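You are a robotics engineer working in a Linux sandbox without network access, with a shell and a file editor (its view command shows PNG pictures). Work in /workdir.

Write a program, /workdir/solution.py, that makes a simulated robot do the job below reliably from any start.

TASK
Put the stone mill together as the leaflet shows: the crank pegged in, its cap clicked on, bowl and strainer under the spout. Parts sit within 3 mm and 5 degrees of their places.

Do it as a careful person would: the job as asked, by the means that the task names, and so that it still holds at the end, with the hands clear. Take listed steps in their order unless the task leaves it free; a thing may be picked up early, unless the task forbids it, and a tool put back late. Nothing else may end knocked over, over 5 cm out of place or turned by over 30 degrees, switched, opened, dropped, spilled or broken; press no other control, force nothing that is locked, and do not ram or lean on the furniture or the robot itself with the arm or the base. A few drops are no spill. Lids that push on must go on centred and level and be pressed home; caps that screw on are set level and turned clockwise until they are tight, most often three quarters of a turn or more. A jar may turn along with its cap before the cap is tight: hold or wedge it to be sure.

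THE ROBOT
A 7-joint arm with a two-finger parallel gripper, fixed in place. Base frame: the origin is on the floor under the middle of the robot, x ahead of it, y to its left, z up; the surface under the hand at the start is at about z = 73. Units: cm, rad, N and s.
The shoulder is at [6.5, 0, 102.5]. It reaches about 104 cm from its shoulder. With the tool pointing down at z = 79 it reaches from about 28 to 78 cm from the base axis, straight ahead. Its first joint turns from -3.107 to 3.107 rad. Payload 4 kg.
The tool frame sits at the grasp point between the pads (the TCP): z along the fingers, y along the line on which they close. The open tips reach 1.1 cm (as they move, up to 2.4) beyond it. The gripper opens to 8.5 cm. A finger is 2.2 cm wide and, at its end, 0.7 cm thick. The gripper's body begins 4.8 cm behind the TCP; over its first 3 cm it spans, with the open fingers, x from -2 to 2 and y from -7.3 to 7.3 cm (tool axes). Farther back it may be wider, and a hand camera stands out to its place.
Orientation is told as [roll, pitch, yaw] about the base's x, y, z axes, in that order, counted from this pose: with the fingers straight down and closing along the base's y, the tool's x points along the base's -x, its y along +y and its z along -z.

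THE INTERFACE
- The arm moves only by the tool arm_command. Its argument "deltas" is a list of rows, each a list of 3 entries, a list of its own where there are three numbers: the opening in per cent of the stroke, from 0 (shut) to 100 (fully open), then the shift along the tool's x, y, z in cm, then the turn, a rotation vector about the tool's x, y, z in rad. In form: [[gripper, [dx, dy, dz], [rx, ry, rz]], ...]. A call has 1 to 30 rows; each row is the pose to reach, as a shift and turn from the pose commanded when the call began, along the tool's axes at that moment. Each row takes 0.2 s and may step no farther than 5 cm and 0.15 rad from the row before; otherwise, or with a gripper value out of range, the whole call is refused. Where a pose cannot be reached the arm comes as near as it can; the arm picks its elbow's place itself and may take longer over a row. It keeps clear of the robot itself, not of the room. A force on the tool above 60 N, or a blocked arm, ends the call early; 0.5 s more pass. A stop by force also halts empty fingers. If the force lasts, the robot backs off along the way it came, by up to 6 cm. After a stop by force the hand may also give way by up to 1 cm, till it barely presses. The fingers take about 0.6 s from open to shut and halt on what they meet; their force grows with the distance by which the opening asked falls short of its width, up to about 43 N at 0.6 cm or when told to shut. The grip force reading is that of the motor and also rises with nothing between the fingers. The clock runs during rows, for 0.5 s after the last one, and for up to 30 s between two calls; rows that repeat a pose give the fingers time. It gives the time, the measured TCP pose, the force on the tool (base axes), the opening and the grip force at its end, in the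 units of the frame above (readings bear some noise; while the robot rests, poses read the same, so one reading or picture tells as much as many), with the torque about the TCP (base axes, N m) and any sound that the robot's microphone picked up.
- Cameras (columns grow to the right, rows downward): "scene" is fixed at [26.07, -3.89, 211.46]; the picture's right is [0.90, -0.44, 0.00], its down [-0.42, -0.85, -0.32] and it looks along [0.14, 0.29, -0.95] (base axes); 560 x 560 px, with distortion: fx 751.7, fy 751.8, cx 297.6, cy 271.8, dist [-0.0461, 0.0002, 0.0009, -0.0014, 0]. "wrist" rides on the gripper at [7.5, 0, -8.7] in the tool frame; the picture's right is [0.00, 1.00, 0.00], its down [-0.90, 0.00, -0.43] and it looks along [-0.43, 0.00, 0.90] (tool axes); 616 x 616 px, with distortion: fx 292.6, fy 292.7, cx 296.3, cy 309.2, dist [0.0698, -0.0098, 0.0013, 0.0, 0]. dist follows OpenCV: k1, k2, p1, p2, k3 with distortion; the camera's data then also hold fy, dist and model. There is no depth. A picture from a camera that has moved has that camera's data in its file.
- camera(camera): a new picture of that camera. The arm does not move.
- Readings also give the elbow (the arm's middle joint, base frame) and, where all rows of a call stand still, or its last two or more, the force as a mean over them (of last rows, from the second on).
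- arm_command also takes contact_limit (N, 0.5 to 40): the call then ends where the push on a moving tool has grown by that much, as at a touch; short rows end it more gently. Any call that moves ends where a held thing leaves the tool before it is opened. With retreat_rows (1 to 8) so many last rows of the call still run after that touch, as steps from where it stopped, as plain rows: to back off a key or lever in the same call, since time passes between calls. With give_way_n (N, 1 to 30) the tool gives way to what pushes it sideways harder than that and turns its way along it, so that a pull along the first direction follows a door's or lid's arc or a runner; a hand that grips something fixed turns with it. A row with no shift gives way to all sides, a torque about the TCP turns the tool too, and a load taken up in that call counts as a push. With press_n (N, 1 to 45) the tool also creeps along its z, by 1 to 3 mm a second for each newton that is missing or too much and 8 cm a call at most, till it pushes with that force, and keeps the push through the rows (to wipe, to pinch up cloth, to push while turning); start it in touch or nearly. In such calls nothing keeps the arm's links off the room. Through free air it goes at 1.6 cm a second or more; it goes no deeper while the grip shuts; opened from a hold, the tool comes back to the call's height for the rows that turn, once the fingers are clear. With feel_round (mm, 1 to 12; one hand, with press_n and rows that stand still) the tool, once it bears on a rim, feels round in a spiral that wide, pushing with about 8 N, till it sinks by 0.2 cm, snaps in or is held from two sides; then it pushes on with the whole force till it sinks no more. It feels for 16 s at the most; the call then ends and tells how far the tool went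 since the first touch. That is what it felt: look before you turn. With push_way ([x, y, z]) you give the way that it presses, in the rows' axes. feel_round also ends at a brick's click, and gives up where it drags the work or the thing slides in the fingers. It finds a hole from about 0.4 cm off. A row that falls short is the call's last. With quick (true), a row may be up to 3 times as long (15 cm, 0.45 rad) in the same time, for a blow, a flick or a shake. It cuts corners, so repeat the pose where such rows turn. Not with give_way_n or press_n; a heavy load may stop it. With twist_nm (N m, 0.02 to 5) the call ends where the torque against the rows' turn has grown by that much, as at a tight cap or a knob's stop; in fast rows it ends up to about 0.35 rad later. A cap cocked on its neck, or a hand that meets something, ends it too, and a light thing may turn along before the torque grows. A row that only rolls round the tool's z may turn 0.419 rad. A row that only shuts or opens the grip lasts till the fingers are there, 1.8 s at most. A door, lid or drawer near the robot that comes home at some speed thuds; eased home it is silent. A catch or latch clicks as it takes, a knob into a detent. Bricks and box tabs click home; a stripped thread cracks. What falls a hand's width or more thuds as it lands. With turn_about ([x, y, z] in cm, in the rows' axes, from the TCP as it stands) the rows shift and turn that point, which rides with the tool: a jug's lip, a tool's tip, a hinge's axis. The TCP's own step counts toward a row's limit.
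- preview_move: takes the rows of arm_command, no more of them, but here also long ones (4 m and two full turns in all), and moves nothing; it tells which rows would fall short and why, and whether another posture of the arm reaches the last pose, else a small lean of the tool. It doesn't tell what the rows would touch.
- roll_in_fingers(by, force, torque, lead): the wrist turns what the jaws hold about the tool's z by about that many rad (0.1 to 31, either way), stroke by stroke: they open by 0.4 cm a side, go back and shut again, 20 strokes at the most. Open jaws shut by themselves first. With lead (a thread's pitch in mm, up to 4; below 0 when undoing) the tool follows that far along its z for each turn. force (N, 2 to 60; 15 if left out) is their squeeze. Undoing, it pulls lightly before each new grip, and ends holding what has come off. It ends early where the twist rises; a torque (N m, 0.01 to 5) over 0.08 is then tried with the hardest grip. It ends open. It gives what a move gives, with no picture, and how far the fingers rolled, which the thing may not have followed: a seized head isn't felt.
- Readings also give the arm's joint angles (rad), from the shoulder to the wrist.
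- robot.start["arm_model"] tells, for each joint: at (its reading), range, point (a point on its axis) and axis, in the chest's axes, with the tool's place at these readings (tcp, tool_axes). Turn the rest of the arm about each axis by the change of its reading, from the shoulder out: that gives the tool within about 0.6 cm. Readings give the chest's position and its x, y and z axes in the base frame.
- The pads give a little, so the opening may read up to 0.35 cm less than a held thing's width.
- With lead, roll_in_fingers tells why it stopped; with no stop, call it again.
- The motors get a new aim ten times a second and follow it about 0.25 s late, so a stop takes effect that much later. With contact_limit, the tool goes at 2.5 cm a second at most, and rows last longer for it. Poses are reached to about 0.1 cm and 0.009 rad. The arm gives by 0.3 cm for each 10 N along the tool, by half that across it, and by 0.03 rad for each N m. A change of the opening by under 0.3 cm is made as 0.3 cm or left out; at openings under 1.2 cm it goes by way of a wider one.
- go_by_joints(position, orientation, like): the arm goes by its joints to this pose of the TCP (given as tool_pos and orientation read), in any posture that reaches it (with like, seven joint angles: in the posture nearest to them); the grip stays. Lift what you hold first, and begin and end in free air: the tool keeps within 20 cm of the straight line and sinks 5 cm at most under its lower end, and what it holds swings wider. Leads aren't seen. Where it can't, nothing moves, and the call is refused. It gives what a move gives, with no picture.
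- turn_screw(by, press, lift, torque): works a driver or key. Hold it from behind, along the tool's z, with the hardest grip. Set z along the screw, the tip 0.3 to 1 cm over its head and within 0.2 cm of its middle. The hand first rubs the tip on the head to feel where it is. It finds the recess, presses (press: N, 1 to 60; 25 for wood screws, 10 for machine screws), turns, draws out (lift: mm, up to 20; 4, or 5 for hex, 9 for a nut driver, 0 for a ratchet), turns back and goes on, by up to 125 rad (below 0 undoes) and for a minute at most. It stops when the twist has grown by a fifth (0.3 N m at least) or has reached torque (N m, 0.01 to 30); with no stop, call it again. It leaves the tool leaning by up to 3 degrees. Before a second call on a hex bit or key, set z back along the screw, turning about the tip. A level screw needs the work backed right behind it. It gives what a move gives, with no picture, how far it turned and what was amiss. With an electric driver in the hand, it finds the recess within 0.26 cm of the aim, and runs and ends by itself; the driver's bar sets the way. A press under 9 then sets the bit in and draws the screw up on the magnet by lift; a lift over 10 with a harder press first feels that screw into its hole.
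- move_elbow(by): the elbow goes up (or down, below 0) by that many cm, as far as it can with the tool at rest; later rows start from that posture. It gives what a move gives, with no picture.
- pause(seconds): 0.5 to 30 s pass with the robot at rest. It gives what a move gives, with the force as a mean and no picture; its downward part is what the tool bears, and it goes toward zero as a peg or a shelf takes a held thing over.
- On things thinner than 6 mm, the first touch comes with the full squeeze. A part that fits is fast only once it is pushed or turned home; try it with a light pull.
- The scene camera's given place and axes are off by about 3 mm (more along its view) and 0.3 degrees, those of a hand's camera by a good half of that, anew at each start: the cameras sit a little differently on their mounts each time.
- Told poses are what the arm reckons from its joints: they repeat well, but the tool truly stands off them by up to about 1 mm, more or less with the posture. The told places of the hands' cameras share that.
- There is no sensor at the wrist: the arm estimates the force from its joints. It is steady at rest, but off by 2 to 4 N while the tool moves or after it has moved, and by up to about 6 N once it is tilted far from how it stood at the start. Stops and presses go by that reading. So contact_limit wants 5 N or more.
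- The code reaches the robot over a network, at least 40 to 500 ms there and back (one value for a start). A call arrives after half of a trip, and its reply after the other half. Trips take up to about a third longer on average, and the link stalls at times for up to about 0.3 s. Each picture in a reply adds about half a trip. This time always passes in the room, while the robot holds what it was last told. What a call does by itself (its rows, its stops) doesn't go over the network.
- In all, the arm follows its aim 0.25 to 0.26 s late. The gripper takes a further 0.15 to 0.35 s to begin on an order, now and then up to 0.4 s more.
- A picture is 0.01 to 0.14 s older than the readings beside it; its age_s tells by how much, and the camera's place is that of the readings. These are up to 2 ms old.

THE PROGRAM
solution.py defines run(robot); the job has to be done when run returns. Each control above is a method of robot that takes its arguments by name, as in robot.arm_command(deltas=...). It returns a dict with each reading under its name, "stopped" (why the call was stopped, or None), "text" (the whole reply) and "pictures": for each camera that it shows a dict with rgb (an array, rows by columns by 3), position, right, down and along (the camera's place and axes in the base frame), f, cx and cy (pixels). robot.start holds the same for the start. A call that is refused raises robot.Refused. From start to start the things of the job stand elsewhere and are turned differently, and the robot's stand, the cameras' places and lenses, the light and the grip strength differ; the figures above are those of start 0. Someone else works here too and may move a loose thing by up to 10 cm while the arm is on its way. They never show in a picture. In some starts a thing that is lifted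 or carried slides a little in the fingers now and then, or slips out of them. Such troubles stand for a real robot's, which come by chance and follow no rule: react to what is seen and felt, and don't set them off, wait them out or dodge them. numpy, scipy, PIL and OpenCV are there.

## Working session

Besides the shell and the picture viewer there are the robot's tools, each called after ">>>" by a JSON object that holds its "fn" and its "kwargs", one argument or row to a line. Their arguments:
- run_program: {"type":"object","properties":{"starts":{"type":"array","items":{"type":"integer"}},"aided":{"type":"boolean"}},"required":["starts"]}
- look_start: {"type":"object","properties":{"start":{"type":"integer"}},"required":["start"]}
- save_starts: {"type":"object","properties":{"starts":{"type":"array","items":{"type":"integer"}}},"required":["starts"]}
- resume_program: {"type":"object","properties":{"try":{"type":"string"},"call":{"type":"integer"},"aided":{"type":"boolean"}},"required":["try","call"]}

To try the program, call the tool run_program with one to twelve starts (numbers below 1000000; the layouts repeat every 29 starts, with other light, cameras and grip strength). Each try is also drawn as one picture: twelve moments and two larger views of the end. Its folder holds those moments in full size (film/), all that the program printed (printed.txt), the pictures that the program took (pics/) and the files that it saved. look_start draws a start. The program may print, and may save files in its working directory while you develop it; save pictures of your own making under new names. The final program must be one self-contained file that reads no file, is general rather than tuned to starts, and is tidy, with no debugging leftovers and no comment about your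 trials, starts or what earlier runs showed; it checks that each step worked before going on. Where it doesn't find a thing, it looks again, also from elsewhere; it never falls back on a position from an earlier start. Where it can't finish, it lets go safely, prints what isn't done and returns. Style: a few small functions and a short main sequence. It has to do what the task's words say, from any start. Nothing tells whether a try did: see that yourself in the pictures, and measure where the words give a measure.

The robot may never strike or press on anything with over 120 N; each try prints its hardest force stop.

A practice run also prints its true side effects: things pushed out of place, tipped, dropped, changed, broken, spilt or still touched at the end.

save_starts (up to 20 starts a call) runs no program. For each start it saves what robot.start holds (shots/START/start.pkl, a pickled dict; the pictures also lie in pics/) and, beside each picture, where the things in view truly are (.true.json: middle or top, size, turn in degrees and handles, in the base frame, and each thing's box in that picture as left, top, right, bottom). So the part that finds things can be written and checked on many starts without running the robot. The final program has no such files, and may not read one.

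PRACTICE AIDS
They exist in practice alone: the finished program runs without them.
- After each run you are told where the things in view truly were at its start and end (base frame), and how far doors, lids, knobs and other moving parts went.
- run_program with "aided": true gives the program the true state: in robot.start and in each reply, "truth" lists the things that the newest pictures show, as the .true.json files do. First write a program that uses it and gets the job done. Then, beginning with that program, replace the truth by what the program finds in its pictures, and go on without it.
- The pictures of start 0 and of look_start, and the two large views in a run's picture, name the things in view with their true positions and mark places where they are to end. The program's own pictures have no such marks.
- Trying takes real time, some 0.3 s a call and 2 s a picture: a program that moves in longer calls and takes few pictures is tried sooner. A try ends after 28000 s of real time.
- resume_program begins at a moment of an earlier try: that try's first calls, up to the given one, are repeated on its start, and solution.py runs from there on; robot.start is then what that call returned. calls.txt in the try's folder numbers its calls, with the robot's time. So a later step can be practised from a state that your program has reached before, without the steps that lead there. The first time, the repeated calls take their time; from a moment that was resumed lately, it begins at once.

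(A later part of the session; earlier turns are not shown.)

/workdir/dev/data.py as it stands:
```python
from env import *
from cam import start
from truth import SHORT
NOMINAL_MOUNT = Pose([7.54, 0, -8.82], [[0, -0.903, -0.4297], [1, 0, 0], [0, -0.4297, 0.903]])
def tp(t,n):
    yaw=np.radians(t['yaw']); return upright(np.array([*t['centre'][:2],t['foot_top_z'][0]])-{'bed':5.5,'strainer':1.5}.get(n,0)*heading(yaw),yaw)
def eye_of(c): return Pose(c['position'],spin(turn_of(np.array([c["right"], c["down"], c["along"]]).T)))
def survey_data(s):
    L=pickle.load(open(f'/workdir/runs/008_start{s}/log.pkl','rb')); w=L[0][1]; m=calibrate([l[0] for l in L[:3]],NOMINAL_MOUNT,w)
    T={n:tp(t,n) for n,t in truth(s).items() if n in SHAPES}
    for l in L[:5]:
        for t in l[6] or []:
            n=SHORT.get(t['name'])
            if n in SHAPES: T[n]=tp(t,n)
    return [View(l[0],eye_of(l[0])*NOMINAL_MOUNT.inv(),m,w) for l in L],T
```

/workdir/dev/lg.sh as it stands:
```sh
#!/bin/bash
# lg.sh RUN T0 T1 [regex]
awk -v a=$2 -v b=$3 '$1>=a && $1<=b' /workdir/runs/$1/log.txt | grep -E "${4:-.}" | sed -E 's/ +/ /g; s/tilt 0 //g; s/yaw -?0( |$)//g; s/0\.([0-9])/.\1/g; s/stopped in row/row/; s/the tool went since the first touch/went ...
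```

>>> {"fn": "run_program", "kwargs": {
  "starts": [135,136,140,141,142,143,144,145,146,147,148,149],
  "aided": true
}}

```text
start 135: the program ran to its end; ended at 660 s after 361 calls; force stops 0; side effects: none; picture: runs/045_start135/film.png
truly, at the start (base frame, cm): mill bed middle [58.2, 41.8, 78.9], turned -44.0 degrees; bronze bush middle [50.0, 27.4, 74.1], turned 119.0 degrees; pivot pin middle [21.2, 50.9, 75.6], turned -45.0 degrees; upper millstone middle [34.2, 66.3, 75.7], turned -38.0 degrees; crank arm middle [28.9, 34.2, 74.0], turned -53.0 degrees; locking peg middle [39.1, 33.3, 75.1], turned 166.0 degrees; crank spindle middle [27.2, 45.1, 77.7], turned -45.0 degrees; crank grip middle [36.6, 46.3, 75.5], turned 159.0 degrees; bean hopper middle [39.9, 21.1, 75.3], turned 38.0 degrees; soy milk bowl middle [77.3, 26.8, 75.1], turned 23.0 degrees; strainer middle [52.5, 13.8, 74.4], turned 49.0 degrees; spindle cap middle [36.6, 54.2, 73.7], turned -106.0 degrees
truly, at the end (base frame, cm): mill bed middle [58.2, 41.8, 78.9], turned -44.0 degrees; upper millstone middle [54.2, 45.7, 87.5], turned -43.0 degrees; crank arm middle [49.4, 50.3, 87.9], turned -44.0 degrees; locking peg middle [51.7, 48.1, 89.4], turned 172.0 degrees; crank grip middle [47.2, 52.5, 91.8], turned 174.0 degrees; bean hopper middle [56.2, 43.9, 91.3], turned 47.0 degrees; soy milk bowl middle [64.8, 35.5, 76.6], turned 79.0 degrees; strainer middle [65.9, 34.4, 78.2], turned -44.0 degrees; spindle cap middle [47.2, 52.6, 95.2], turned -107.0 degrees; peg block middle [26.2, 46.0, 74.2], turned -44.0 degrees; mill leaflet middle [64.1, 70.3, 86.3], turned -43.0 degrees; red cake box lid flap middle [16.9, 61.2, 73.1], turned to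 0.0 degrees (shut 90.0, open 0.0)
truly, parts that move: red cake box lid flap turns from 90 (shut) to 0 (open) degrees: 0 at the start, 0 to 0 on the way, 0 at the end; red cake box right lid wing turns from 90 (shut) to 0 (open) degrees: 0 at the start, 0 to 0 on the way, 0 at the end; red cake box lid turns from 90 (shut) to 0 (open) degrees: 0 at the start, 0 to 0 on the way, 0 at the end; red cake box left lid wing turns from 90 (shut) to 0 (open) degrees: 0 at the start, 0 to 0 on the way, 0 at the end
536 strainer: it is not where it was
660 The mill is put together.

start 136: the program ran to its end; ended at 642 s after 362 calls; force stops 0; side effects: none; picture: runs/045_start136/film.png
truly, at the start (base frame, cm): mill bed middle [44.1, 41.2, 78.9], turned -45.0 degrees; bronze bush middle [48.4, 53.9, 74.1], turned 159.0 degrees; pivot pin middle [14.7, 47.9, 75.6], turned -45.0 degrees; upper millstone middle [31.7, 63.2, 75.7], turned 175.0 degrees; crank arm middle [10.4, 44.4, 74.0], turned -45.0 degrees; locking peg middle [6.5, 41.4, 75.1], turned -66.0 degrees; crank spindle middle [20.6, 42.0, 77.7], turned -45.0 degrees; crank grip middle [15.6, 37.2, 75.5], turned -170.0 degrees; bean hopper middle [29.1, 35.2, 75.3], turned 179.0 degrees; soy milk bowl middle [64.0, 10.0, 75.1], turned -98.0 degrees; strainer middle [34.7, 21.6, 74.4], turned -171.0 degrees; spindle cap middle [49.6, 11.4, 73.7], turned -35.0 degrees; peg block middle [19.7, 43.0, 74.2], turned -45.0 degrees
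truly, at the end (base frame, cm): mill bed middle [44.1, 41.2, 78.9], turned -45.0 degrees; upper millstone middle [40.2, 45.1, 87.5], turned -45.0 degrees; crank arm middle [35.5, 50.0, 87.9], turned -46.0 degrees; locking peg middle [37.7, 47.7, 89.4], turned -98.0 degrees; crank grip middle [33.3, 52.1, 91.8], turned -155.0 degrees; bean hopper middle [42.1, 43.3, 91.3], turned 156.0 degrees; soy milk bowl middle [50.5, 34.8, 76.6], turned 24.0 degrees; strainer middle [51.6, 33.7, 78.2], turned -46.0 degrees; spindle cap middle [33.3, 52.2, 95.2], turned 19.0 degrees; peg block middle [19.6, 43.0, 74.2], turned -45.0 degrees; red cake box lid flap middle [13.4, 57.7, 73.1], turned to 0.0 degrees (shut 90.0, open 0.0)
truly, parts that move: red cake box lid flap turns from 90 (shut) to 0 (open) degrees: 0 at the start, 0 to 0 on the way, 0 at the end; red cake box left lid wing turns from 90 (shut) to 0 (open) degrees: 0 at the start, 0 to 0 on the way, 0 at the end; red cake box lid turns from 90 (shut) to 0 (open) degrees: 0 at the start, 0 to 0 on the way, 0 at the end; red cake box right lid wing turns from 90 (shut) to 0 (open) degrees: 0 at the start, 0 to 0 on the way, 0 at the end
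385 cap: it is not where it was
642 The mill is put together.

start 140: the program ran to its end; ended at 695 s after 380 calls; force stops 0; side effects: none; picture: runs/045_start140/film.png
truly, at the start (base frame, cm): mill bed middle [50.3, 41.5, 78.9], turned 55.0 degrees; bronze bush middle [38.2, 25.8, 74.1], turned -1.0 degrees; pivot pin middle [18.2, 44.4, 75.6], turned -45.0 degrees; upper millstone middle [37.4, 63.5, 75.7], turned 66.0 degrees; crank arm middle [21.1, 32.4, 74.0], turned 128.0 degrees; locking peg middle [27.1, 47.6, 75.1], turned 105.0 degrees; crank spindle middle [24.2, 38.5, 77.7], turned -45.0 degrees; crank grip middle [31.7, 24.5, 75.5], turned 88.0 degrees; bean hopper middle [20.3, 60.3, 75.6], turned -125.0 degrees; soy milk bowl middle [78.3, 21.4, 75.1], turned -12.0 degrees; strainer middle [65.1, 10.3, 74.4], turned 92.0 degrees; spindle cap middle [53.7, 22.6, 73.7], turned 83.0 degrees; peg block middle [23.2, 39.5, 74.2], turned -45.0 degrees
truly, at the end (base frame, cm): mill bed middle [50.3, 41.5, 78.9], turned 55.0 degrees; upper millstone middle [47.2, 36.9, 87.5], turned 55.0 degrees; crank arm middle [43.4, 31.4, 87.9], turned 55.0 degrees; locking peg middle [45.2, 34.0, 89.4], turned 76.0 degrees; crank grip middle [41.6, 28.8, 91.8], turned 52.0 degrees; bean hopper middle [48.7, 39.1, 91.3], turned -165.0 degrees; soy milk bowl middle [55.5, 48.9, 76.6], turned -21.0 degrees; strainer middle [56.3, 50.1, 78.2], turned 55.0 degrees; spindle cap middle [41.5, 28.8, 95.2], turned 151.0 degrees; peg block middle [23.2, 39.4, 74.2], turned -45.0 degrees; red cake box lid flap middle [16.9, 57.1, 73.2], turned to -0.0 degrees (shut 90.0, open 0.0); red cake box right lid wing middle [4.1, 54.8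, 73.2], turned to -0.0 degrees (shut 90.0, open 0.0); mill leaflet middle [68.2, 63.2, 86.3], turned -46.0 degrees
truly, parts that move: red cake box lid flap turns from 90 (shut) to 0 (open) degrees: -0 at the start, -0 to -0 on the way, -0 at the end; red cake box right lid wing turns from 90 (shut) to 0 (open) degrees: 0 at the start, 0 to 0 on the way, -0 at the end; red cake box lid turns from 90 (shut) to 0 (open) degrees: 0 at the start, 0 to 0 on the way, 0 at the end; red cake box left lid wing turns from 90 (shut) to 0 (open) degrees: 0 at the start, 0 to 0 on the way, 0 at the end
695 The mill is put together.

start 141: the program ran to its end; ended at 607 s after 322 calls; force stops 0; side effects: none; picture: runs/045_start141/film.png
truly, at the start (base frame, cm): mill bed middle [51.9, 37.6, 78.9], turned -49.0 degrees; bronze bush middle [50.9, 17.9, 74.1], turned -133.0 degrees; pivot pin middle [27.6, 40.5, 75.6], turned -45.0 degrees; upper millstone middle [36.3, 57.8, 75.7], turned 45.0 degrees; crank arm middle [25.2, 28.6, 74.0], turned -49.0 degrees; locking peg middle [43.7, 26.5, 75.1], turned 178.0 degrees; crank spindle middle [33.5, 34.6, 77.7], turned -45.0 degrees; crank grip middle [17.9, 35.6, 75.5], turned 124.0 degrees; bean hopper middle [34.1, 16.6, 75.3], turned 40.0 degrees; soy milk bowl middle [75.2, 22.3, 75.1], turned 139.0 degrees; strainer middle [65.0, 11.7, 74.4], turned 85.0 degrees; spindle cap middle [47.6, 10.6, 73.7], turned -107.0 degrees
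truly, at the end (base frame, cm): mill bed middle [51.9, 37.6, 78.9], turned -49.0 degrees; upper millstone middle [48.3, 41.9, 87.5], turned -48.0 degrees; crank arm middle [43.9, 47.0, 87.9], turned -50.0 degrees; locking peg middle [45.9, 44.5, 89.4], turned -169.0 degrees; crank grip middle [42.0, 49.4, 91.8], turned 65.0 degrees; bean hopper middle [50.1, 39.9, 91.3], turned 56.0 degrees; soy milk bowl middle [57.9, 30.8, 76.6], turned 177.0 degrees; strainer middle [59.0, 29.7, 78.2], turned -49.0 degrees; spindle cap middle [41.9, 49.4, 95.2], turned -73.0 degrees; peg block middle [32.5, 35.6, 74.2], turned -45.0 degrees; red cake box lid flap middle [20.5, 50.6, 73.1], turned to 0.0 degrees (shut 90.0, open 0.0); red cake box lid middle [13.7, 57.5, 73.1], turned to 0.0 degrees (shut 90.0, open 0.0); red cake box left lid wing middle [20.3, 63.7, 73.1], turned to 0.0 degrees (shut 90.0, open 0.0); red cake box right lid wing middle [7.5, 50.8, 73.1], turned to 0.0 degrees (shut 90.0, open 0.0)
truly, parts that move: red cake box lid flap turns from 90 (shut) to 0 (open) degrees: 0 at the start, 0 to 0 on the way, 0 at the end; red cake box right lid wing turns from 90 (shut) to 0 (open) degrees: 0 at the start, 0 to 0 on the way, 0 at the end; red cake box lid turns from 90 (shut) to 0 (open) degrees: 0 at the start, 0 to 0 on the way, 0 at the end; red cake box left lid wing turns from 90 (shut) to 0 (open) degrees: 0 at the start, 0 to 0 on the way, 0 at the end
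607 The mill is put together.

start 142: the program ran to its end; ended at 678 s after 379 calls; force stops 0; side effects: none; picture: runs/045_start142/film.png
truly, at the start (base frame, cm): mill bed middle [51.5, 36.1, 78.9], turned -135.0 degrees; bronze bush middle [33.9, 46.8, 74.1], turned -75.0 degrees; pivot pin middle [19.4, 41.5, 75.6], turned -47.0 degrees; upper millstone middle [40.3, 64.1, 75.7], turned -37.0 degrees; crank arm middle [38.1, 50.9, 74.0], turned -54.0 degrees; locking peg middle [15.7, 35.7, 75.1], turned -148.0 degrees; crank spindle middle [25.1, 35.3, 77.7], turned -47.0 degrees; crank grip middle [30.6, 40.1, 75.5], turned 35.0 degrees; bean hopper middle [8.2, 41.8, 75.6], turned 60.0 degrees; soy milk bowl middle [66.0, 22.5, 75.1], turned -141.0 degrees; strainer middle [54.5, 10.2, 74.4], turned 56.0 degrees; spindle cap middle [20.2, 30.6, 73.7], turned -69.0 degrees
truly, at the end (base frame, cm): mill bed middle [51.5, 36.1, 78.9], turned -135.0 degrees; upper millstone middle [55.4, 40.0, 87.5], turned -134.0 degrees; crank arm middle [60.1, 44.8, 87.9], turned -135.0 degrees; locking peg middle [57.8, 42.6, 89.4], turned 178.0 degrees; crank grip middle [62.3, 47.0, 91.8], turned 99.0 degrees; bean hopper middle [53.5, 38.1, 91.3], turned 2.0 degrees; soy milk bowl middle [45.0, 29.5, 76.6], turned -166.0 degrees; strainer middle [43.9, 28.5, 78.2], turned -135.0 degrees; spindle cap middle [62.4, 47.0, 95.2], turned 137.0 degrees; peg block middle [24.2, 36.4, 74.2], turned -47.0 degrees; red cake box lid flap middle [11.5, 43.2, 73.1], turned to 0.0 degrees (shut 90.0, open 0.0); red cake box left lid wing middle [13.9, 56.0, 73.2], turned to -0.0 degrees (shut 90.0, open 0.0); red cake box lid middle [6.2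, 51.2, 73.2], turned to -0.0 degrees (shut 90.0, open 0.0)
truly, parts that move: red cake box lid flap turns from 90 (shut) to 0 (open) degrees: -0 at the start, -0 to -0 on the way, 0 at the end; red cake box lid turns from 90 (shut) to 0 (open) degrees: -0 at the start, -0 to -0 on the way, -0 at the end; red cake box right lid wing turns from 90 (shut) to 0 (open) degrees: -0 at the start, -0 to -0 on the way, -0 at the end; red cake box left lid wing turns from 90 (shut) to 0 (open) degrees: 0 at the start, 0 to 0 on the way, -0 at the end; red cake box left back ear turns from 90 (shut) to 0 (open) degrees: 0 at the start, 0 to 0 on the way, 0 at the end
128 stone: it is not where it was
678 The mill is put together.

start 143: the program ran to its end; ended at 714 s after 382 calls; force stops 0; side effects: none; picture: runs/045_start143/film.png
truly, at the start (base frame, cm): mill bed middle [55.6, 45.1, 78.9], turned -44.0 degrees; bronze bush middle [37.8, 29.2, 74.1], turned -4.0 degrees; pivot pin middle [31.8, 46.2, 75.6], turned -41.0 degrees; upper millstone middle [36.9, 61.0, 75.7], turned 124.0 degrees; crank arm middle [25.6, 51.4, 74.0], turned 40.0 degrees; locking peg middle [52.1, 21.8, 75.1], turned 177.0 degrees; crank spindle middle [38.1, 40.6, 77.7], turned -41.0 degrees; crank grip middle [19.7, 43.2, 75.5], turned -160.0 degrees; bean hopper middle [25.1, 34.6, 75.3], turned 26.0 degrees; soy milk bowl middle [72.6, 25.2, 75.1], turned 73.0 degrees; strainer middle [62.6, 5.5, 74.4], turned -45.0 degrees; spindle cap middle [46.1, 30.4, 73.7], turned 164.0 degrees; peg block middle [37.0, 41.5, 74.2], turned -41.0 degrees
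truly, at the end (base frame, cm): mill bed middle [55.6, 45.1, 78.9], turned -44.0 degrees; upper millstone middle [51.6, 49.0, 87.5], turned -43.0 degrees; crank arm middle [46.8, 53.7, 87.9], turned -45.0 degrees; locking peg middle [49.0, 51.4, 89.4], turned -170.0 degrees; crank grip middle [44.6, 55.9, 91.8], turned 175.0 degrees; bean hopper middle [53.7, 47.2, 91.3], turned 10.0 degrees; soy milk bowl middle [62.2, 38.8, 76.6], turned 93.0 degrees; strainer middle [63.3, 37.8, 78.2], turned -44.0 degrees; spindle cap middle [44.5, 55.9, 95.2], turned -146.0 degrees; peg block middle [37.0, 41.5, 74.2], turned -42.0 degrees; red cake box lid flap middle [20.5, 57.7, 73.1], turned to 0.0 degrees (shut 90.0, open 0.0); mill leaflet middle [75.7, 53.9, 86.3], turned -45.0 degrees; red cake box lid middle [13.7, 64.5, 73.1], turned to 0.0 degrees (shut 90.0, open 0.0); red cake box left lid wing middle [20.3, 70.7, 73.1], turned to 0.0 degrees (shut 90.0, open 0.0)
truly, parts that move: red cake box lid flap turns from 90 (shut) to 0 (open) degrees: 0 at the start, 0 to 0 on the way, 0 at the end; red cake box right lid wing turns from 90 (shut) to 0 (open) degrees: 0 at the start, 0 to 0 on the way, 0 at the end; red cake box lid turns from 90 (shut) to 0 (open) degrees: 0 at the start, 0 to 0 on the way, 0 at the end; red cake box left lid wing turns from 90 (shut) to 0 (open) degrees: 0 at the start, 0 to 0 on the way, 0 at the end
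127 stone: it is not where it was
335 peg: it slipped out of the fingers
714 The mill is put together.

start 144: the program ran to its end; ended at 707 s after 372 calls; force stops 0; side effects: none; picture: runs/045_start144/film.png
truly, at the start (base frame, cm): mill bed middle [53.3, 34.3, 78.9], turned -34.0 degrees; bronze bush middle [31.8, 45.1, 74.1], turned 16.0 degrees; pivot pin middle [20.8, 33.0, 75.6], turned -30.0 degrees; upper millstone middle [43.1, 59.8, 75.7], turned 124.0 degrees; crank arm middle [37.1, 18.9, 74.0], turned -164.0 degrees; locking peg middle [27.6, 49.5, 75.1], turned -45.0 degrees; crank spindle middle [28.0, 28.7, 77.7], turned -30.0 degrees; crank grip middle [46.7, 17.8, 75.5], turned -145.0 degrees; bean hopper middle [16.5, 37.5, 75.3], turned -134.0 degrees; soy milk bowl middle [71.7, 18.4, 75.1], turned 105.0 degrees; strainer middle [60.6, -2.7, 74.4], turned -22.0 degrees; spindle cap middle [52.8, 7.6, 73.7], turned 166.0 degrees; red cake box right lid wing middle [7.5, 50.8, 73.1], turned to 0.0 degrees (shut 90.0, open 0.0); red cake box lid middle [13.7, 57.5, 73.1], turned to 0.0 degrees (shut 90.0, open 0.0); red cake box lid flap middle [20.5, 50.6, 73.1], turned to 0.0 degrees (shut 90.0, open 0.0); red cake box right back ear middle [-0.7, 57.5, 73.1], turned to 0.0 degrees (shut 90.0, open 0.0)
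truly, at the end (base frame, cm): mill bed middle [53.3, 34.3, 78.9], turned -34.0 degrees; upper millstone middle [48.8, 37.4, 87.5], turned -34.0 degrees; crank arm middle [43.2, 41.3, 87.9], turned -35.0 degrees; locking peg middle [45.9, 39.4, 89.4], turned -47.0 degrees; crank grip middle [40.8, 43.1, 91.8], turned -127.0 degrees; bean hopper middle [51.0, 35.9, 91.3], turned -172.0 degrees; soy milk bowl middle [60.8, 29.3, 76.6], turned 123.0 degrees; strainer middle [62.0, 28.4, 78.2], turned -35.0 degrees; spindle cap middle [40.7, 43.1, 95.2], turned -138.0 degrees; peg block middle [26.8, 29.4, 74.2], turned -30.0 degrees; red cake box lid flap middle [20.5, 50.6, 73.1], turned to 0.0 degrees (shut 90.0, open 0.0); red cake box lid middle [13.7, 57.5, 73.1], turned to 0.0 degrees (shut 90.0, open 0.0); red cake box right lid wing middle [7.5, 50.8, 73.1], turned to 0.0 degrees (shut 90.0, open 0.0)
truly, parts that move: red cake box right lid wing turns from 90 (shut) to 0 (open) degrees: 0 at the start, 0 to 0 on the way, 0 at the end; red cake box lid turns from 90 (shut) to 0 (open) degrees: 0 at the start, 0 to 0 on the way, 0 at the end; red cake box lid flap turns from 90 (shut) to 0 (open) degrees: 0 at the start, 0 to 0 on the way, 0 at the end; red cake box right back ear turns from 90 (shut) to 0 (open) degrees: 0 at the start, 0 to 0 on the way, 0 at the end; red cake box left lid wing turns from 90 (shut) to 0 (open) degrees: 0 at the start, 0 to 0 on the way, 0 at the end
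706 The mill is put together.

start 145: the program ran to its end; ended at 680 s after 378 calls; force stops 0; side effects: none; picture: runs/045_start145/film.png
truly, at the start (base frame, cm): mill bed middle [49.1, 40.1, 78.9], turned -49.0 degrees; bronze bush middle [42.6, 16.1, 74.1], turned 60.0 degrees; pivot pin middle [19.8, 47.4, 75.6], turned -42.0 degrees; upper millstone middle [38.4, 63.6, 75.7], turned 175.0 degrees; crank arm middle [23.5, 26.7, 74.0], turned 156.0 degrees; locking peg middle [17.9, 34.3, 75.1], turned 3.0 degrees; crank spindle middle [26.1, 41.9, 77.7], turned -42.0 degrees; crank grip middle [38.7, 19.6, 75.5], turned -168.0 degrees; bean hopper middle [10.4, 43.1, 75.3], turned -134.0 degrees; soy milk bowl middle [69.2, 14.7, 75.1], turned -1.0 degrees; strainer middle [51.9, 10.4, 74.4], turned -148.0 degrees; spindle cap middle [47.2, 23.2, 73.7], turned 10.0 degrees
truly, at the end (base frame, cm): mill bed middle [49.1, 40.1, 78.9], turned -49.0 degrees; upper millstone middle [45.5, 44.4, 87.5], turned -49.0 degrees; crank arm middle [41.1, 49.5, 87.9], turned -50.0 degrees; locking peg middle [43.2, 47.0, 89.4], turned -31.0 degrees; crank grip middle [39.2, 51.9, 91.8], turned -136.0 degrees; bean hopper middle [47.3, 42.3, 91.3], turned -174.0 degrees; soy milk bowl middle [55.1, 33.1, 76.6], turned 74.0 degrees; strainer middle [56.1, 32.0, 78.2], turned -49.0 degrees; spindle cap middle [39.1, 51.9, 95.2], turned 45.0 degrees; peg block middle [25.0, 42.7, 74.2], turned -42.0 degrees; red cake box lid flap middle [16.9, 54.2, 73.1], turned to 0.0 degrees (shut 90.0, open 0.0); red cake box lid middle [10.1, 61.0, 73.1], turned to 0.0 degrees (shut 90.0, open 0.0); red cake box right lid wing middle [3.9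, 54.3, 73.1], turned to 0.0 degrees (shut 90.0, open 0.0); red cake box left lid wing middle [16.8, 67.2, 73.1], turned to 0.0 degrees (shut 90.0, open 0.0)
truly, parts that move: red cake box lid flap turns from 90 (shut) to 0 (open) degrees: 0 at the start, 0 to 0 on the way, 0 at the end; red cake box right lid wing turns from 90 (shut) to 0 (open) degrees: 0 at the start, 0 to 0 on the way, 0 at the end; red cake box left lid wing turns from 90 (shut) to 0 (open) degrees: 0 at the start, 0 to 0 on the way, 0 at the end; red cake box lid turns from 90 (shut) to 0 (open) degrees: 0 at the start, 0 to 0 on the way, 0 at the end
421 cap: it is not where it was
680 The mill is put together.

start 146: the program ran to its end; ended at 988 s after 467 calls; force stops 0; side effects: none; picture: runs/045_start146/film.png
truly, at the start (base frame, cm): mill bed middle [49.0, 47.7, 78.9], turned -52.0 degrees; bronze bush middle [33.2, 38.7, 74.1], turned -51.0 degrees; pivot pin middle [18.2, 51.5, 75.6], turned -45.0 degrees; upper millstone middle [32.6, 69.6, 75.7], turned 122.0 degrees; crank arm middle [33.9, 27.4, 74.0], turned -82.0 degrees; locking peg middle [23.4, 58.0, 75.1], turned 165.0 degrees; crank spindle middle [24.2, 45.5, 77.7], turned -45.0 degrees; crank grip middle [54.3, 23.1, 75.5], turned 59.0 degrees; bean hopper middle [13.8, 53.5, 75.5], turned 120.0 degrees; soy milk bowl middle [68.8, 31.3, 75.1], turned -83.0 degrees; strainer middle [51.8, 11.5, 74.4], turned 132.0 degrees; spindle cap middle [48.4, 21.2, 73.7], turned -135.0 degrees
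truly, at the end (base frame, cm): mill bed middle [49.0, 47.7, 78.9], turned -52.0 degrees; upper millstone middle [45.6, 52.1, 87.5], turned -53.0 degrees; crank arm middle [41.5, 57.4, 87.9], turned -52.0 degrees; locking peg middle [43.5, 54.9, 89.4], turned 140.0 degrees; crank spindle middle [39.6, 59.9, 91.1], turned -52.0 degrees; crank grip middle [39.7, 59.9, 91.8], turned 110.0 degrees; bean hopper middle [47.2, 50.0, 91.3], turned 174.0 degrees; soy milk bowl middle [54.7, 40.5, 76.6], turned -73.0 degrees; strainer middle [55.6, 39.3, 78.2], turned -52.0 degrees; spindle cap middle [39.6, 59.9, 95.2], turned -51.0 degrees; peg block middle [23.2, 46.5, 74.2], turned -45.0 degrees; red cake box lid flap middle [12.0, 56.7, 73.2], turned to -0.0 degrees (shut 90.0, open 0.0); red cake box left lid wing middle [13.9, 69.6, 73.2], turned to 0.0 degrees (shut 90.0, open 0.0); red cake box lid middle [6.4, 64.5, 73.2], turned to 0.0 degrees (shut 90.0, open 0.0)
truly, parts that move: red cake box lid flap turns from 90 (shut) to 0 (open) degrees: -0 at the start, -0 to -0 on the way, -0 at the end; red cake box left lid wing turns from 90 (shut) to 0 (open) degrees: 0 at the start, 0 to 0 on the way, 0 at the end; red cake box lid turns from 90 (shut) to 0 (open) degrees: 0 at the start, 0 to 0 on the way, 0 at the end; red cake box right lid wing turns from 90 (shut) to 0 (open) degrees: 0 at the start, 0 to 0 on the way, 0 at the end; red cake box left back ear turns from 90 (shut) to 0 (open) degrees: 0 at the start, 0 to 0 on the way, 0 at the end
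68 bush: it slipped out of the fingers
141 bush: the arm was stopped on its way
469 peg: these have been moved: hopper
526 peg: these have been moved: hopper
987 The mill is put together.

start 147: the program ran to its end; ended at 715 s after 387 calls; force stops 0; side effects: none; picture: runs/045_start147/film.png
truly, at the start (base frame, cm): mill bed middle [68.9, -13.6, 78.9], turned -91.0 degrees; bronze bush middle [53.1, -13.1, 74.1], turned 74.0 degrees; pivot pin middle [44.6, 19.9, 75.6], turned -92.0 degrees; upper millstone middle [73.3, 15.1, 75.7], turned -82.0 degrees; crank arm middle [45.7, -4.4, 74.0], turned 71.0 degrees; locking peg middle [51.3, 2.2, 75.1], turned -27.0 degrees; crank spindle middle [44.3, 11.5, 77.7], turned -92.0 degrees; crank grip middle [55.7, 12.3, 75.5], turned -118.0 degrees; bean hopper middle [45.8, 27.5, 75.6], turned -145.0 degrees; soy milk bowl middle [71.5, -39.6, 75.1], turned -68.0 degrees; strainer middle [48.4, -33.5, 74.4], turned 85.0 degrees; spindle cap middle [59.7, -34.6, 73.7], turned -134.0 degrees
truly, at the end (base frame, cm): mill bed middle [68.9, -13.6, 78.9], turned -91.0 degrees; upper millstone middle [69.0, -8.0, 87.5], turned -90.0 degrees; crank arm middle [69.1, -1.3, 87.9], turned -91.0 degrees; locking peg middle [69.0, -4.5, 89.4], turned -44.0 degrees; crank grip middle [69.2, 1.8, 91.8], turned 144.0 degrees; bean hopper middle [69.1, -10.7, 91.3], turned 172.0 degrees; soy milk bowl middle [68.9, -22.6, 76.6], turned -28.0 degrees; strainer middle [68.8, -24.2, 78.2], turned -91.0 degrees; spindle cap middle [69.1, 1.9, 95.2], turned -94.0 degrees; peg block middle [44.3, 12.9, 74.2], turned -91.0 degrees; mill leaflet middle [94.2, -0.6, 86.3], turned -93.0 degrees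; red cake box lid flap middle [48.3, 26.6, 73.1], turned to 0.0 degrees (shut 90.0, open 0.0)
truly, parts that move: red cake box lid flap turns from 90 (shut) to 0 (open) degrees: -0 at the start, -0 to -0 on the way, 0 at the end; red cake box right lid wing turns from 90 (shut) to 0 (open) degrees: 0 at the start, 0 to 0 on the way, 0 at the end; red cake box lid turns from 90 (shut) to 0 (open) degrees: -0 at the start, -0 to -0 on the way, -0 at the end; red cake box left lid wing turns from 90 (shut) to 0 (open) degrees: 0 at the start, 0 to 0 on the way, 0 at the end
54 bush: it is not where it was
256 crank: it slipped out of the fingers
715 The mill is put together.

start 148: the program ran to its end; ended at 617 s after 332 calls; force stops 0; side effects: none; picture: runs/045_start148/film.png
truly, at the start (base frame, cm): mill bed middle [54.7, 44.3, 78.9], turned -45.0 degrees; bronze bush middle [36.5, 45.0, 74.1], turned -17.0 degrees; pivot pin middle [27.1, 44.9, 75.6], turned -43.0 degrees; upper millstone middle [40.0, 63.5, 75.7], turned -125.0 degrees; crank arm middle [60.2, 20.9, 74.0], turned -109.0 degrees; locking peg middle [31.6, 26.2, 75.1], turned -125.0 degrees; crank spindle middle [33.2, 39.2, 77.7], turned -43.0 degrees; crank grip middle [47.3, 17.0, 75.5], turned -42.0 degrees; bean hopper middle [20.7, 49.8, 75.6], turned -80.0 degrees; soy milk bowl middle [78.1, 16.9, 75.1], turned 31.0 degrees; strainer middle [66.6, 3.8, 74.4], turned 159.0 degrees; spindle cap middle [29.1, 32.0, 73.7], turned 118.0 degrees
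truly, at the end (base frame, cm): mill bed middle [54.7, 44.3, 78.9], turned -45.0 degrees; upper millstone middle [50.9, 48.2, 87.5], turned -44.0 degrees; crank arm middle [46.1, 52.9, 87.9], turned -45.0 degrees; locking peg middle [48.3, 50.6, 89.4], turned -124.0 degrees; crank grip middle [43.9, 55.0, 91.8], turned 12.0 degrees; bean hopper middle [52.9, 46.2, 91.3], turned -116.0 degrees; soy milk bowl middle [61.4, 37.9, 76.6], turned 118.0 degrees; strainer middle [62.5, 36.9, 78.2], turned -45.0 degrees; spindle cap middle [43.9, 55.1, 95.2], turned 130.0 degrees; peg block middle [32.2, 40.0, 74.2], turned -43.0 degrees; red cake box lid flap middle [23.9, 54.4, 73.1], turned to -0.0 degrees (shut 90.0, open 0.0); red cake box lid middle [16.0, 59.9, 73.1], turned to 0.0 degrees (shut 90.0, open 0.0); red cake box right lid wing middle [11.1, 52.3, 73.2], turned to 0.0 degrees (shut 90.0, open 0.0); red cake box left lid wing middle [21.5, 67.2, 73.1], turned to 0.0 degrees (shut 90.0, open 0.0); yellow mooncake middle [29.7, 76.8, 74.9], turned 6.0 degrees
truly, parts that move: red cake box right lid wing turns from 90 (shut) to 0 (open) degrees: 0 at the start, 0 to 0 on the way, 0 at the end; red cake box lid flap turns from 90 (shut) to 0 (open) degrees: -0 at the start, -0 to -0 on the way, -0 at the end; red cake box lid turns from 90 (shut) to 0 (open) degrees: -0 at the start, -0 to -0 on the way, 0 at the end; red cake box left lid wing turns from 90 (shut) to 0 (open) degrees: 0 at the start, 0 to 0 on the way, 0 at the end
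617 The mill is put together.

start 149: the program ran to its end; ended at 668 s after 334 calls; force stops 0; side effects: none; picture: runs/045_start149/film.png
truly, at the start (base frame, cm): mill bed middle [54.6, 38.0, 78.9], turned -46.0 degrees; bronze bush middle [49.7, 19.7, 74.1], turned 58.0 degrees; pivot pin middle [31.6, 39.9, 75.6], turned -41.0 degrees; upper millstone middle [43.4, 62.7, 75.7], turned 76.0 degrees; crank arm middle [33.7, 25.9, 74.0], turned -59.0 degrees; locking peg middle [36.9, 55.7, 75.1], turned 170.0 degrees; crank spindle middle [38.0, 34.4, 77.7], turned -41.0 degrees; crank grip middle [45.1, 14.5, 75.5], turned 138.0 degrees; bean hopper middle [16.9, 42.4, 75.3], turned -23.0 degrees; soy milk bowl middle [77.6, 21.8, 75.1], turned 58.0 degrees; strainer middle [63.1, 8.3, 74.4], turned -111.0 degrees; spindle cap middle [38.8, 18.9, 73.7], turned -110.0 degrees; peg block middle [36.9, 35.3, 74.2], turned -41.0 degrees
truly, at the end (base frame, cm): mill bed middle [54.6, 38.0, 78.9], turned -46.0 degrees; upper millstone middle [50.9, 42.0, 87.5], turned -46.0 degrees; crank arm middle [46.3, 46.9, 87.9], turned -48.0 degrees; locking peg middle [48.4, 44.5, 89.4], turned 156.0 degrees; crank grip middle [44.2, 49.2, 91.8], turned -121.0 degrees; bean hopper middle [52.8, 40.0, 91.3], turned -54.0 degrees; soy milk bowl middle [60.8, 31.4, 76.6], turned 103.0 degrees; strainer middle [61.9, 30.3, 78.2], turned -47.0 degrees; spindle cap middle [44.1, 49.2, 95.2], turned -93.0 degrees; peg block middle [36.9, 35.3, 74.2], turned -41.0 degrees; red cake box lid flap middle [24.0, 54.2, 73.1], turned to 0.0 degrees (shut 90.0, open 0.0); red cake box lid middle [17.2, 61.0, 73.1], turned to 0.0 degrees (shut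 90.0, open 0.0); red cake box right lid wing middle [11.0, 54.3, 73.1], turned to 0.0 degrees (shut 90.0, open 0.0); red cake box left lid wing middle [23.8, 67.2, 73.1], turned to 0.0 degrees (shut 90.0, open 0.0); mill leaflet middle [79.2, 48.4, 86.3], turned -38.0 degrees
truly, parts that move: red cake box lid flap turns from 90 (shut) to 0 (open) degrees: 0 at the start, 0 to 0 on the way, 0 at the end; red cake box right lid wing turns from 90 (shut) to 0 (open) degrees: 0 at the start, 0 to 0 on the way, 0 at the end; red cake box lid turns from 90 (shut) to 0 (open) degrees: 0 at the start, 0 to 0 on the way, 0 at the end; red cake box left lid wing turns from 90 (shut) to 0 (open) degrees: 0 at the start, 0 to 0 on the way, 0 at the end
667 The mill is put together.
```

```bash
cd /workdir; cat dev/verdict.py | head -40; cd dev; python3 verdict.py $(cd ../runs; ls -d 045_*) 2>&1 | cut -c1-220; cd ..; W=190 dev/lg.sh 045_start146 0 260
```

```text
from data import *
def verdict(T):
    out=[]
    P={n:tp(t,n) for n,t in T.items() if n in SHAPES}
    for part in PARTS:
        if part.name not in P or part.parent not in P: continue
        par=P[part.parent]
        if part.parent in ROUND: par=upright(par.p,P['bed'].yaw)
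        off=(par*part.place).inv()*P[part.name]
        out.append('%s %s t%d'%(part.name,off.p.round(2),T[part.name]['tilt'])+('' if part.name in ROUND else ' y%.0f'%np.degrees(off.yaw)))
    return out
if __name__=='__main__':
  for run in sys.argv[1:]:
    D=pickle.load(open(f'/workdir/runs/{run}/looks.pkl','rb'))
    print(run,' | '.join(verdict(D['looks'][-1]['true'])))
045_start135 bush [0.05 0.02 0.  ] t0 | pin [0. 0. 0.] t1 | stone [-0.09  0.03  0.  ] t0 y1 | crank [ 0.05  0.09 -0.16] t1 y-1 | peg [0.08 0.05 0.  ] t0 | spindle [-0.11  0.05  0.1 ] t1 | grip [0.   0.   0.02] t1 | cap [
045_start136 bush [ 0.06 -0.07  0.  ] t0 | pin [-0.07  0.07  0.  ] t0 | stone [-0.02  0.    0.  ] t0 y0 | crank [-0.09  0.14 -0.15] t1 y-1 | peg [-0.06  0.07  0.  ] t0 | spindle [ 0.03 -0.05  0.1 ] t1 | grip [-0.07 -0.07
045_start140 bush [ 0.04 -0.04  0.  ] t0 | pin [0. 0. 0.] t0 | stone [-0.05 -0.1   0.  ] t0 y-0 | crank [ 0.01 -0.04 -0.16] t1 y-0 | peg [ 0.03 -0.03  0.  ] t0 | spindle [-0.08  0.04  0.1 ] t1 | grip [-0.08 -0.06  0.02] 
045_start141 bush [-0.03  0.04  0.  ] t0 | pin [0. 0. 0.] t2 | stone [-0.11  0.1   0.  ] t0 y1 | crank [-0.04  0.14 -0.15] t1 y-2 | peg [ 0.01 -0.04  0.  ] t0 | spindle [-0.12  0.01  0.1 ] t1 | grip [0.07 0.08 0.02] t1 |
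045_start142 bush [0.13 0.   0.  ] t0 | pin [-0.07 -0.07  0.  ] t0 | stone [-0.02  0.    0.  ] t0 y1 | crank [-0.02  0.05 -0.15] t1 y-1 | peg [ 0.01 -0.08  0.  ] t0 | spindle [-0.11 -0.    0.1 ] t1 | grip [0.   0.   0.02
045_start143 bush [0.05 0.02 0.  ] t0 | pin [-0.07  0.07  0.  ] t2 | stone [-0.09  0.03  0.  ] t0 y1 | crank [-0.02  0.16 -0.15] t1 y-2 | peg [ 0.01 -0.02  0.  ] t0 | spindle [-0.11 -0.    0.1 ] t1 | grip [0.   0.   0.02
045_start144 bush [0.04 0.05 0.  ] t0 | pin [0. 0. 0.] t0 | stone [0.04 0.05 0.  ] t0 y-0 | crank [-0.13  0.1  -0.15] t1 y-1 | peg [0.03 0.04 0.  ] t0 | spindle [0.  0.1 0.1] t1 | grip [0.   0.   0.02] t1 | cap [-0.08 -0
045_start145 bush [0.03 0.11 0.  ] t0 | pin [-0.07 -0.08  0.  ] t2 | stone [-0.11  0.1   0.  ] t0 y0 | crank [-0.04  0.03 -0.15] t1 y-1 | peg [ 0.08 -0.03  0.  ] t0 | spindle [-0.06  0.09  0.1 ] t1 | grip [0.   0.   0.02
045_start146 bush [0.08 0.05 0.  ] t0 | pin [-0.14 -0.02  0.  ] t0 | stone [-0.06  0.03  0.  ] t0 y-1 | crank [-0.01 -0.08 -0.15] t1 y1 | peg [0.05 0.01 0.  ] t0 | spindle [-0.14  0.04  0.1 ] t1 | grip [0.06 0.08 0.02] t
045_start147 bush [-0.  0.  0.] t0 | pin [0. 0. 0.] t0 | stone [-0.1  0.   0. ] t0 y1 | crank [-0.01  0.1  -0.15] t1 y-1 | peg [0.05 0.   0.  ] t0 | spindle [-0.1  -0.05  0.1 ] t1 | grip [-0.    0.1   0.02] t1 | cap [-0.
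045_start148 bush [0.13 0.   0.  ] t0 | pin [-0.14  0.    0.  ] t0 | stone [0.06 0.07 0.  ] t0 y1 | crank [-0.02  0.05 -0.15] t1 y-1 | peg [ 0.01 -0.08  0.  ] t0 | spindle [-0.04 -0.07  0.1 ] t1 | grip [0.   0.   0.02] t
045_start149 bush [ 0.05 -0.02  0.  ] t0 | pin [-0.07  0.07  0.  ] t0 | stone [0.05 0.12 0.  ] t0 y-0 | crank [-0.03  0.09 -0.15] t1 y-2 | peg [ 0.02 -0.06  0.  ] t0 | spindle [-0.04 -0.09  0.1 ] t1 | grip [-0.07  0.07  
 8 swing [-.8 .58 -1.52 1.44 .58 1.65 2.48] [ .73 -.24 -.02 2.12 -.01 .83 .02]
 31 plan bush .06 lean 0 w 2.00 target None shift None q [ 1. .28 -.08 1.58 .03 .84 -.02]
 57 hover bush (33.15 38.73 72.96 yaw 92.5 tilt .3) .85 moved .09 err [-.05 .03 -.04] tilt 0
 64 took bush w 2.00 short -.00
 68 ! ['row 5: the held thing left the tool'] F [ .6 -1.8 -1.3] z 88.2 w .00
 68 ## bush: it slipped out of the fingers
 85 detect bush (39.72 41.76 74.01 yaw -136.5 tilt 9.4) .72 err [-.06 .09 0. ] tilt 90
 85 in_place bush .01 misfit [.52 .02 0. ] err [ 4.96 9.73 1.97] tilt 90 bed s.81 err [-.08 .07 -.05] yaw -1
 85 plan bush 1.39 lean 26 w 2.00 target (43.00 28.00 73.00 yaw 18.0 tilt .0) shift None q [ .92 -0. -.18 2.17 0. .54 -0. ]
 110 hover bush (41.40 43.11 73.93 yaw 127.5 tilt 89.8) .89 moved .14 err [-.07 .03 -.07] tilt 90
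 118 took bush w 1.97 short .07
 141 ! ['out of reach, approached as far as the arm can: row 6 (row 6: joint 6, 7 at its end (1 is at the shoulder); short by .2 cm and .05 rad)'] F [ .5 -1.5 2.3] z 78.5 w 1.97
 141 ## bush: the arm was stopped on its way
 146 ! ['out of reach, approached as far as the arm can: row 1'] F [ .1 .9 -.9] z 78.4 w 1.97
 146 elbow [ .59 1.16 -.79 2.41 2.14 1.65 -2.71] [ .98 .95 -.24 2.42 2.18 1.2 -3. ] [-.02 .04 0. ]
 152 ! ['out of reach, approached as far as the arm can: row 1'] F [1. .2 .4] z 78.8 w 1.97
 152 elbow [ .32 .71 -.47 2.37 2.71 .51 -2.36] [ .38 .69 -.38 2.37 2.8 .49 -2.47] [-.03 -.02 -.03]
 155 ! ['out of reach, approached as far as the arm can: row 1'] F [-1.9 0. -2.1] z 78.8 w 1.97
 155 elbow [-.03 .79 -.66 2.2 2.99 .07 -2.1 ] [-.03 .79 -.66 2.2 2.99 .07 -2.1 ] [-.01 0. 0. ]
 159 ! ['out of reach, approached as far as the arm can: row 1'] F [-2.3 -1.2 -.2] z 78.7 w 1.97
 159 elbow [-.18 .95 -.71 1.97 2.76 -.36 -1.45] [ .23 .8 -.09 1.98 2. -.7 -.79] [-.02 .01 .03]
 169 held bush s1.00 slid [-.04 -.07 -.03] [.1 .2 0. ] misfit [-8.37 16.64 0. ] err [-.02 .09 -.02] tilt 1
 198 swing [ .29 -.12 -.31 2.09 2.96 -.36 -1.46] [ .7 -.12 .05 2.1 0. .36 .01]
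 208 detect bush (36.93 37.99 72.98 yaw -.1 tilt .1) .94 err [-.07 .09 -.02] tilt 0
 208 in_place bush .01 misfit [-.37 .05 0. ] err [ 8.56 14.21 9.97] bed s.74 err [-.06 .07 -.05] yaw -1
 208 plan bush .06 lean 0 w 2.00 target None shift None q [ .85 -.08 -.18 2.24 -.04 .54 .05]
 224 hover bush (36.89 37.99 72.94 yaw 9.2 tilt .2) .89 moved .05 err [-.1 .1 -.06] tilt 0
 232 took bush w 2.00 short .02
 239 held bush s1.00 slid [-.03 -.02 -.01] [ .1 -.4 0. ] misfit [3.42 .04 0. ] err [-.07 .07 .08] tilt 1
 239 mill bed s.87 err [-.07 .11 .05] | bed s.87 err [-.07 .11 .06] 
 241 held bush s1.00 slid [-0. 0. -0.] [ 0. .5 -0. ] misfit [1.83 .05 .01] err [-.07 .07 -.01] tilt 1
 241 mill bed s.88 err [-.07 .09 -.01] 
 249 held bush s1.00 slid [-.01 -0. .01] [0. .2 0. ] misfit [-.05 .02 .01] err [-.11 .03 -.06] tilt 0
 249 pushed bush True left -.05 F [-.9 -.6 2.5]
 255 in_place bush .83 misfit [-.28 .13 0. ] err [-.17 -.06 -.29] bed s.85 err [-.07 .1 -.01] 
 255 plan pin 1.68 lean 0 w 1.00 target None shift None q [ .88 .96 -.14 .73 .12 1.46 -.11]
```

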